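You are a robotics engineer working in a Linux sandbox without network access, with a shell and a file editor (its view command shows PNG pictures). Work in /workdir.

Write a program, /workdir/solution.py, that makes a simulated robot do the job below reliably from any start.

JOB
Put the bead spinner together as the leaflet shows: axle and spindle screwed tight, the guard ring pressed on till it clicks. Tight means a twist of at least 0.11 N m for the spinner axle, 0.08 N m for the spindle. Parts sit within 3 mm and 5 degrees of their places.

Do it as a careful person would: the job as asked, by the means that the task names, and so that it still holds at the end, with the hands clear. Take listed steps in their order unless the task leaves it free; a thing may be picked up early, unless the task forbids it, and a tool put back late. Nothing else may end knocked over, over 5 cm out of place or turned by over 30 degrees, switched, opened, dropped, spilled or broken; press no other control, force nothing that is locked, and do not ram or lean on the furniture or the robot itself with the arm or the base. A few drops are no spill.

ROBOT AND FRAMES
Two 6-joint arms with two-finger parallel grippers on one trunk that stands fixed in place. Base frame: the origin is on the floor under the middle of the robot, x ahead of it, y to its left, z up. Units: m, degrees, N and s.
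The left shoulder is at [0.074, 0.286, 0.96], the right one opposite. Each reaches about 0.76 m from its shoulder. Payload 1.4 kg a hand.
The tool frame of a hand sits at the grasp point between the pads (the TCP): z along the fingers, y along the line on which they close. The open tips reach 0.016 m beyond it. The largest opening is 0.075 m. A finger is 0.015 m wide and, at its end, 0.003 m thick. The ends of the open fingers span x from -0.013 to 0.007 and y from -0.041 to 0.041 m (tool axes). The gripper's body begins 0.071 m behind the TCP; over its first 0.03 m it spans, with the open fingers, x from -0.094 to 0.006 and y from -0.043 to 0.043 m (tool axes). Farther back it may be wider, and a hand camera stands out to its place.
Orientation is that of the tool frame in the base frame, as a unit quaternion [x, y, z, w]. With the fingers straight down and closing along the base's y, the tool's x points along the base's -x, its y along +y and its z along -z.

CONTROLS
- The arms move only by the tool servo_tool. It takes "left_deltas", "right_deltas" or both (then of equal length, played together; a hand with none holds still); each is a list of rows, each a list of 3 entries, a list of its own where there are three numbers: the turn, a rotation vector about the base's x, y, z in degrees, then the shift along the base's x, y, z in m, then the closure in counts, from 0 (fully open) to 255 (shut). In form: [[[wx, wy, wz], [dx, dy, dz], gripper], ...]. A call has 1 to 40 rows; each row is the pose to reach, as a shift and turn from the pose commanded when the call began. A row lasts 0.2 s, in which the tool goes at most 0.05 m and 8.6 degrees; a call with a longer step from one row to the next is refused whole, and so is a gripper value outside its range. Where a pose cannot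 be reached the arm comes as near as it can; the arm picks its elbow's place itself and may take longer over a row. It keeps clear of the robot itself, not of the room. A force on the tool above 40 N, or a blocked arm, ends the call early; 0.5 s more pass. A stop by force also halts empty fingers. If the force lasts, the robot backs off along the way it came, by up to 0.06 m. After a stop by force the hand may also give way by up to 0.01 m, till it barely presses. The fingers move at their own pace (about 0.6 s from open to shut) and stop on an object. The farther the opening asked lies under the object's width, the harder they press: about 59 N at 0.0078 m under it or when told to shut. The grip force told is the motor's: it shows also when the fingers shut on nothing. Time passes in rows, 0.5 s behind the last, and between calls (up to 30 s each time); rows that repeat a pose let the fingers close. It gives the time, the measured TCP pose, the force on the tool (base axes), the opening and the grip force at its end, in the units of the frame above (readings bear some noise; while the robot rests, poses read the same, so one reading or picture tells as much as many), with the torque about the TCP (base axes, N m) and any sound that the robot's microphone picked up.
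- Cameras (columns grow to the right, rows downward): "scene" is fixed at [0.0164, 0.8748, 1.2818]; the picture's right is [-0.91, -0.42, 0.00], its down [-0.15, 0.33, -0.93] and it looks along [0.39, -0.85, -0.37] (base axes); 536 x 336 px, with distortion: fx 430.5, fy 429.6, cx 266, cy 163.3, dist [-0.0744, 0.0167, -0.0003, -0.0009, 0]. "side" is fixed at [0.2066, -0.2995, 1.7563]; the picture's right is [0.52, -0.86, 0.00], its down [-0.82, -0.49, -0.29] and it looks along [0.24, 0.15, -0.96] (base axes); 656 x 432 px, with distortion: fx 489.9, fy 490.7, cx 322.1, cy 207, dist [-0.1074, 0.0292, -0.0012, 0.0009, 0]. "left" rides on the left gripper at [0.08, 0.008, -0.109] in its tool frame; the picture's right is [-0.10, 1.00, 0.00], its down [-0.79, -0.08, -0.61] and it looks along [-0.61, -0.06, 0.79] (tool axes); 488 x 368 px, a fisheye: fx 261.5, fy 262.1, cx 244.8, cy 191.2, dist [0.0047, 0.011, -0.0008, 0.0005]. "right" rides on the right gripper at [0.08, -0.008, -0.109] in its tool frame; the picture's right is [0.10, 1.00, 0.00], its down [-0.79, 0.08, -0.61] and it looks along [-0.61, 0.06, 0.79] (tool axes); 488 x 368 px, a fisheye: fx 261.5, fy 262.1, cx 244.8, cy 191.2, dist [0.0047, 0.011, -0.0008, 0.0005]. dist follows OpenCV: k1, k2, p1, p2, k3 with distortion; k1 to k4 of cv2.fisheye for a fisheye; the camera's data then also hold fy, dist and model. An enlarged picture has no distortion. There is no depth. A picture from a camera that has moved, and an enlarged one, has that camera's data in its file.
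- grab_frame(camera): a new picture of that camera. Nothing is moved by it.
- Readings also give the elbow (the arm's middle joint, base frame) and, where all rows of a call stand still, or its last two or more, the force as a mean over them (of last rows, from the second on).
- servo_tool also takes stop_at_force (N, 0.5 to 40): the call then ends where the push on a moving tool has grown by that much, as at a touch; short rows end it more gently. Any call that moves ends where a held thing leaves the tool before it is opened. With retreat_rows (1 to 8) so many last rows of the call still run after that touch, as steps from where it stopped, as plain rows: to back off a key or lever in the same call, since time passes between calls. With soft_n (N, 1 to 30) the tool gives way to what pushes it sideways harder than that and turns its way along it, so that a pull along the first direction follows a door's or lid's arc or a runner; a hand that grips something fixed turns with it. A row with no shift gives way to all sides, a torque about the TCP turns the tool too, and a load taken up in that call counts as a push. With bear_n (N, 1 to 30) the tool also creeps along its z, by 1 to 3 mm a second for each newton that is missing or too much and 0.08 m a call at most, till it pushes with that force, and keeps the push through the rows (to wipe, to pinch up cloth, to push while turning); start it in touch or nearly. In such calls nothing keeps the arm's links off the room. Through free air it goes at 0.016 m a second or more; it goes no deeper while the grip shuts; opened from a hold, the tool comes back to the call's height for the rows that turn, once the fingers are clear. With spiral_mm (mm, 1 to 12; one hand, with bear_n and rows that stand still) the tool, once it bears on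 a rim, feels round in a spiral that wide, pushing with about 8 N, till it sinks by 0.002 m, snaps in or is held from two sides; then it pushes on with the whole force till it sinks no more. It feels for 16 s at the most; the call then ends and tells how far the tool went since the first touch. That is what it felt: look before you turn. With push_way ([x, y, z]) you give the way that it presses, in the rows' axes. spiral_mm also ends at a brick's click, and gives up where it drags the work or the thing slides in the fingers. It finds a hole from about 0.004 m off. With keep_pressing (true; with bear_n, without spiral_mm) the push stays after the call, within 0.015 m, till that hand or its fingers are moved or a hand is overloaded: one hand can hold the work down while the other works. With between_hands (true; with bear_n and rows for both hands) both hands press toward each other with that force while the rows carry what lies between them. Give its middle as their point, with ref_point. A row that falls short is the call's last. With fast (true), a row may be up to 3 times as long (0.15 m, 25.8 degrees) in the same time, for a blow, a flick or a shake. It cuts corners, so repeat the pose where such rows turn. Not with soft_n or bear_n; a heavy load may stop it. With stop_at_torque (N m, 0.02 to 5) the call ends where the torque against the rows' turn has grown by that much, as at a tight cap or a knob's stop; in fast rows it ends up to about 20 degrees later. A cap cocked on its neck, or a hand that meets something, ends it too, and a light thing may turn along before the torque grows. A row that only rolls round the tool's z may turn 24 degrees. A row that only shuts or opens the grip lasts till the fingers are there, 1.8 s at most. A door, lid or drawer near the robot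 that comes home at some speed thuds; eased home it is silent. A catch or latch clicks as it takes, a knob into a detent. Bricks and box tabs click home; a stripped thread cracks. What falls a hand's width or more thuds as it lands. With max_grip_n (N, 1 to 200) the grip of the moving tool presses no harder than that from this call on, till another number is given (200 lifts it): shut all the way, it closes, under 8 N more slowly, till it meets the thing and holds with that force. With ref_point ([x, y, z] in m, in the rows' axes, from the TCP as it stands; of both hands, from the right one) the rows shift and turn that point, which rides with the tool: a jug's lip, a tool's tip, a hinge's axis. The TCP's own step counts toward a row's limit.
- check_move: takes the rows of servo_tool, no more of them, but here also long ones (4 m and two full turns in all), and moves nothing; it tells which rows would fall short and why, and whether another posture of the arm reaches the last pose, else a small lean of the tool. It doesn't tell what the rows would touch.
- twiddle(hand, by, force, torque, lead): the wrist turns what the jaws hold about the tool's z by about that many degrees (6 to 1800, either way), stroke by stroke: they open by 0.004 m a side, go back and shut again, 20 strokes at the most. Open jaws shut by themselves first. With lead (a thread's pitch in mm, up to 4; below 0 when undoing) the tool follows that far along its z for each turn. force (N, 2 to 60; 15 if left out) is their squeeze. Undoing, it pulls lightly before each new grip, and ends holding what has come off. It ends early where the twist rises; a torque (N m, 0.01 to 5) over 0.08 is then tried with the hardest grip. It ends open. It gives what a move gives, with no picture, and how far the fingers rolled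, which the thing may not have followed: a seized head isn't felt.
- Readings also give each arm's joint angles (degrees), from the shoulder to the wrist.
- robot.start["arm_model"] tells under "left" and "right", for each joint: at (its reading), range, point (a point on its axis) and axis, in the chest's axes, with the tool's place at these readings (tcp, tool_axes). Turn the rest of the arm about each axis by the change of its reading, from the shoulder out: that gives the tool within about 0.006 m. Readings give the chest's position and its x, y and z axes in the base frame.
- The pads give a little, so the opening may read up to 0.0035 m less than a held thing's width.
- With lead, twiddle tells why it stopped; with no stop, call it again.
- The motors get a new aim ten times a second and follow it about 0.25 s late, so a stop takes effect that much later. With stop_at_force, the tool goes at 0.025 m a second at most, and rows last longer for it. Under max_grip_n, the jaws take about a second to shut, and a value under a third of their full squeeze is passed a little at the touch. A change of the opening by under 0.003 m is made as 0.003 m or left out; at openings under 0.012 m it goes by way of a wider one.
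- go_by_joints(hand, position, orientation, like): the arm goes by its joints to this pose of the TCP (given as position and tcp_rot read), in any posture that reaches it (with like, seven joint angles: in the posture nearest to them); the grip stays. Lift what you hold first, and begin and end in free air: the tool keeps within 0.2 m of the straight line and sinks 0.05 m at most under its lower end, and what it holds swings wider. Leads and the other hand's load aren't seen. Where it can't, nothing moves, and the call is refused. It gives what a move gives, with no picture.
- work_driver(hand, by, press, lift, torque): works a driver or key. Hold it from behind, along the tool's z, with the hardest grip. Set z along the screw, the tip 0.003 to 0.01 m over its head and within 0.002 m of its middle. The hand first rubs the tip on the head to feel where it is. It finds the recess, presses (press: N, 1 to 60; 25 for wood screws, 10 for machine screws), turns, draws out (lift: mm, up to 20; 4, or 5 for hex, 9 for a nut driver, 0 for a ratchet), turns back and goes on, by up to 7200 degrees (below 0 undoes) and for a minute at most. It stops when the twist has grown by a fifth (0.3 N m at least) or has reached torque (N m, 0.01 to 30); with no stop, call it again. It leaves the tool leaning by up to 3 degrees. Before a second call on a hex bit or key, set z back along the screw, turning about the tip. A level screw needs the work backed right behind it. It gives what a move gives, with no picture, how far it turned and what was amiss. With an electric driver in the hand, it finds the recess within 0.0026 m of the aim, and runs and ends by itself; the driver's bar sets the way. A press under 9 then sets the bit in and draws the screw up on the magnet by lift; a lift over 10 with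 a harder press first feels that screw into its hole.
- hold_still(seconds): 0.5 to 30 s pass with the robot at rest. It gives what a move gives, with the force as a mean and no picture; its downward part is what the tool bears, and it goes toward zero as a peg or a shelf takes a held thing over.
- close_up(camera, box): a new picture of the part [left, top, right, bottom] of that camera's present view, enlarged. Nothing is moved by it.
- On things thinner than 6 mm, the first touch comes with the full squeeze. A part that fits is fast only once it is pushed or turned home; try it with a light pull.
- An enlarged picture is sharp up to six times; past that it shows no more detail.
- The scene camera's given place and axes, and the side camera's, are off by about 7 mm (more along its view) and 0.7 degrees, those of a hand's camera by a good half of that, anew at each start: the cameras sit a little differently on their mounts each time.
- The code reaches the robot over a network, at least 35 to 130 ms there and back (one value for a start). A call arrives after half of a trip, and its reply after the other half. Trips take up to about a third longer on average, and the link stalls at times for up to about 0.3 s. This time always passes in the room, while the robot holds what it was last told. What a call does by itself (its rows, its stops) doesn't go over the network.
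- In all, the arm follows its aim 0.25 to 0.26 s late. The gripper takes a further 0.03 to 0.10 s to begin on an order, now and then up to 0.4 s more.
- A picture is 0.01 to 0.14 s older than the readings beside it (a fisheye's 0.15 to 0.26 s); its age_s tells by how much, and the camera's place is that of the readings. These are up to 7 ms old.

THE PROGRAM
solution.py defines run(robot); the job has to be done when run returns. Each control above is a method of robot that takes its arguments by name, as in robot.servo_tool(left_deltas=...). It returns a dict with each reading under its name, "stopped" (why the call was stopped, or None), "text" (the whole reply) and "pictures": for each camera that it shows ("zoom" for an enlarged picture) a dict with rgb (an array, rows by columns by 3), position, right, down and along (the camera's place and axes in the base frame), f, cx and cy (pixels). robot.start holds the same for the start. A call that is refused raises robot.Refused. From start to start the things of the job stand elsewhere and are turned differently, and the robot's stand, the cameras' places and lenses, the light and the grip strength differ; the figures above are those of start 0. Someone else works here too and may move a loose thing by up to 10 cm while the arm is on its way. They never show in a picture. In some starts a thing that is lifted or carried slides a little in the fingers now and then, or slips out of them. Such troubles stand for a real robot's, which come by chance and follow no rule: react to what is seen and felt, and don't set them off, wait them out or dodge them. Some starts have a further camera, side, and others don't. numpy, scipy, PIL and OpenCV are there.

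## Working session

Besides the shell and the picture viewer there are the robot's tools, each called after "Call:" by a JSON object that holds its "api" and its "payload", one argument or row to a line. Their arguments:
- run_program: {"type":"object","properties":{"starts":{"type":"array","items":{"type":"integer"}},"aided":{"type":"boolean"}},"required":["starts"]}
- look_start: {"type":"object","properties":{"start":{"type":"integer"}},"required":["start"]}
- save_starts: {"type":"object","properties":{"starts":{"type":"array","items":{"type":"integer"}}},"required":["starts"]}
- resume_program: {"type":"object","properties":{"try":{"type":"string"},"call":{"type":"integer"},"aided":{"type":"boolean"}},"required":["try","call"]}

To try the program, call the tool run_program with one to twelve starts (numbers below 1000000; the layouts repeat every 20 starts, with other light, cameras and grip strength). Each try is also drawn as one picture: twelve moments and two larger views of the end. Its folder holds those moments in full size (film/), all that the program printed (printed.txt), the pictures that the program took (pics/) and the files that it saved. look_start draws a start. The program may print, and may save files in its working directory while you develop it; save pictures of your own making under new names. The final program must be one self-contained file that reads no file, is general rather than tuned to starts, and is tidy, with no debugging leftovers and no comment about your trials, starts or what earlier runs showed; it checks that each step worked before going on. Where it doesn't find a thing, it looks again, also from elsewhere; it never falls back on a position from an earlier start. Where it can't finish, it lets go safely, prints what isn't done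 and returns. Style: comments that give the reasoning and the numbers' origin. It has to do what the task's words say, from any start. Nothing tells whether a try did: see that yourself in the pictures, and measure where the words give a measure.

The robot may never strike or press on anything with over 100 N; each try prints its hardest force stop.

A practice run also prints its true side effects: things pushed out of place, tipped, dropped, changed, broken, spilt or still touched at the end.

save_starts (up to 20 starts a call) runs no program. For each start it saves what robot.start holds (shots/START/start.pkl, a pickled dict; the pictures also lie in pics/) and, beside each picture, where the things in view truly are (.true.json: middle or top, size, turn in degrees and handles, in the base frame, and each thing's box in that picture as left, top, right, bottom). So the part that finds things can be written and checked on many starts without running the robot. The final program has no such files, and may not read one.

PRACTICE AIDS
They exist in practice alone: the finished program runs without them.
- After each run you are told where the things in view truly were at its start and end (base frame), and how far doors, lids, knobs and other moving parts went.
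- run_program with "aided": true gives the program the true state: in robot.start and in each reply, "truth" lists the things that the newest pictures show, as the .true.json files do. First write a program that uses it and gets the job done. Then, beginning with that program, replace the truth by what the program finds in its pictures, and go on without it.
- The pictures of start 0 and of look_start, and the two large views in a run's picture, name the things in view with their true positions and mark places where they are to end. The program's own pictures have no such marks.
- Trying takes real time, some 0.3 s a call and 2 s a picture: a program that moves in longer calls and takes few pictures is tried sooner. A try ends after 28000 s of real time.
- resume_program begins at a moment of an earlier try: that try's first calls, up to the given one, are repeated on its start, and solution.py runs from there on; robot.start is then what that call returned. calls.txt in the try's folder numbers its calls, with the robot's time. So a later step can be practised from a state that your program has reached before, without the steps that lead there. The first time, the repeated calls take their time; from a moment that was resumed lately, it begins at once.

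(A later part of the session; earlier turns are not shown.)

View /workdir/v/chk345.png

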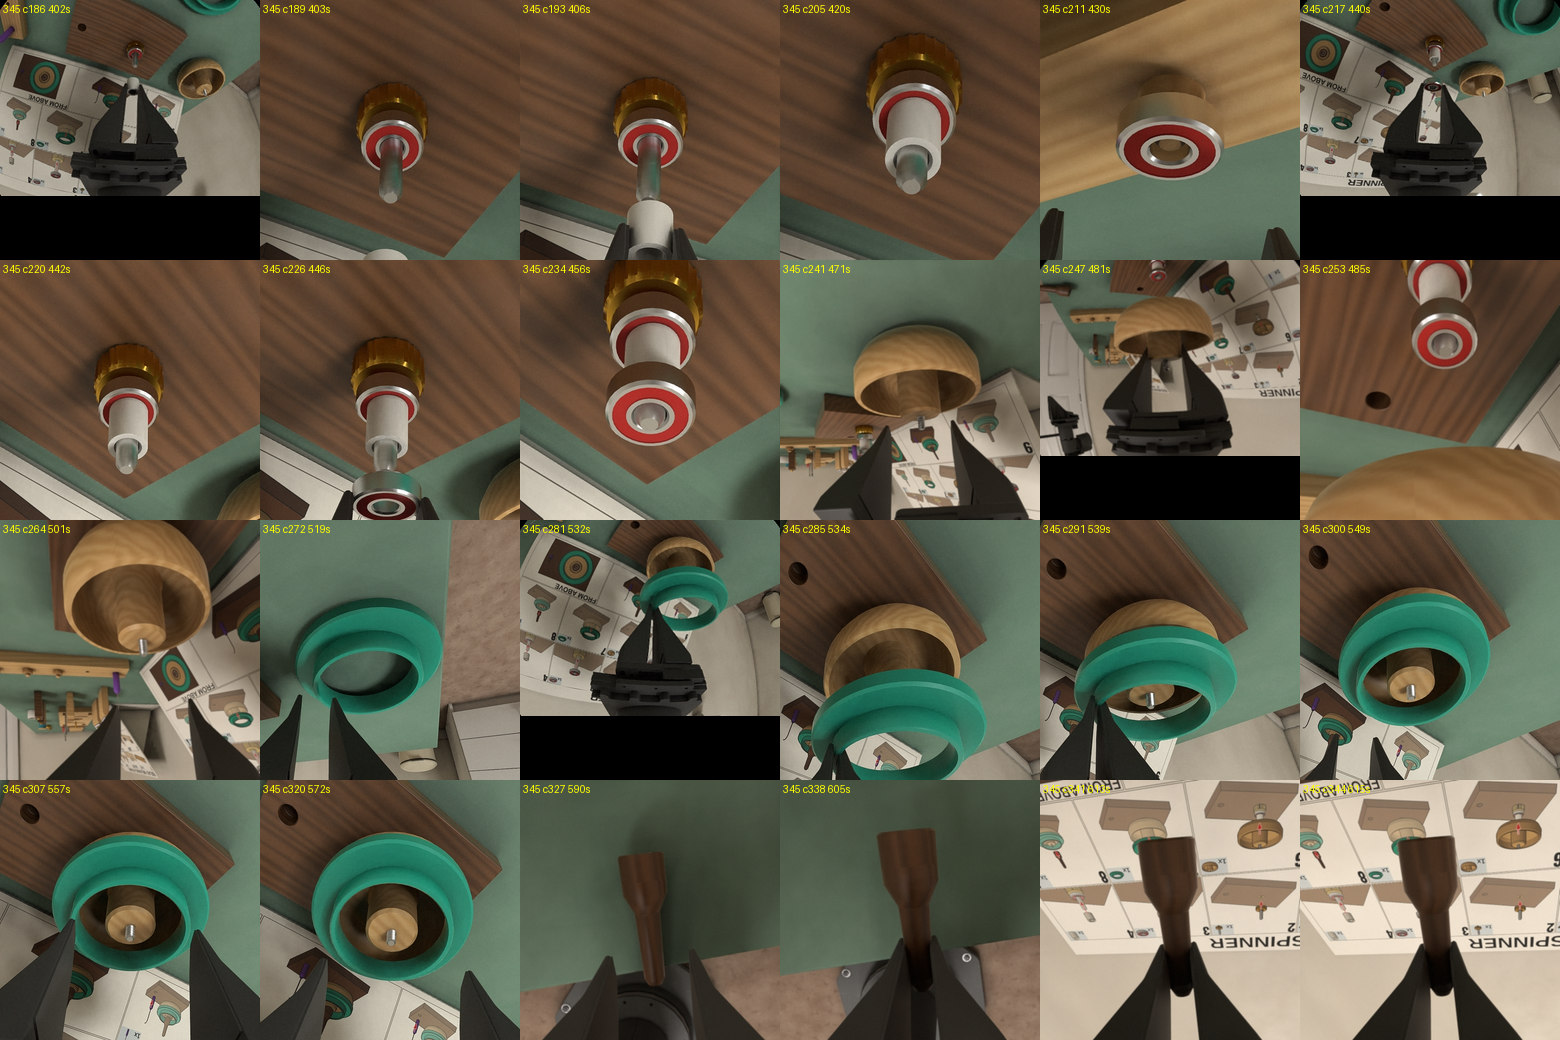

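View /workdir/v/chk354.png

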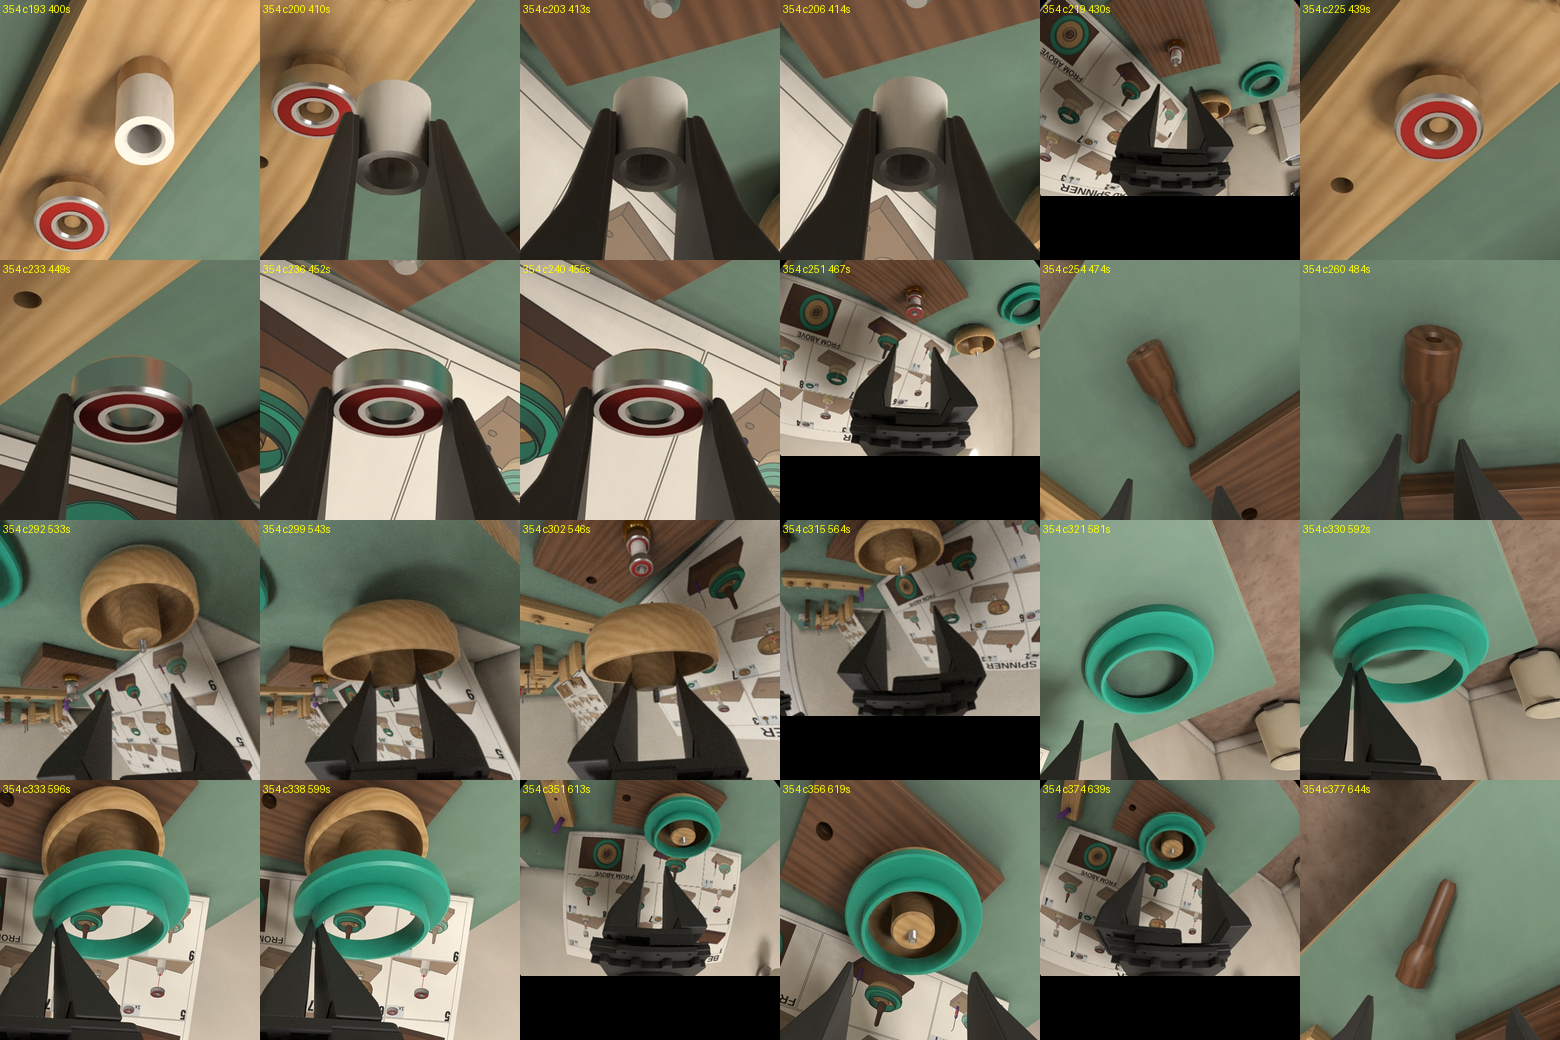

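View /workdir/v/chk355.png

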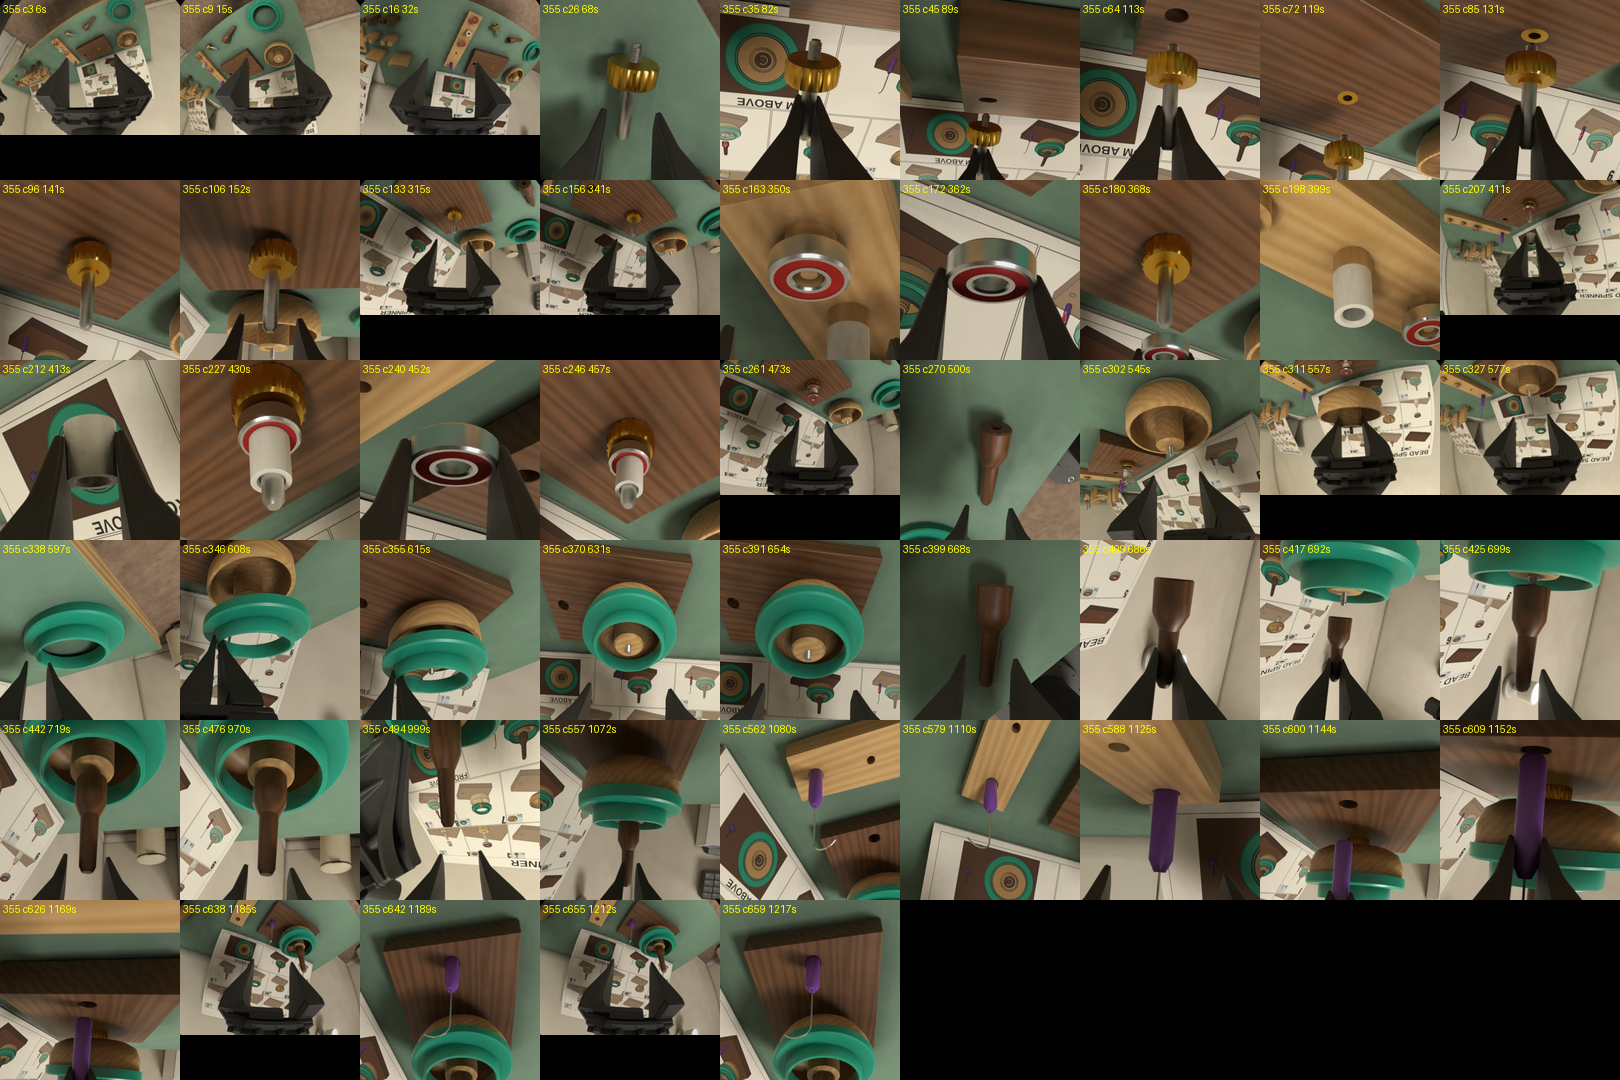

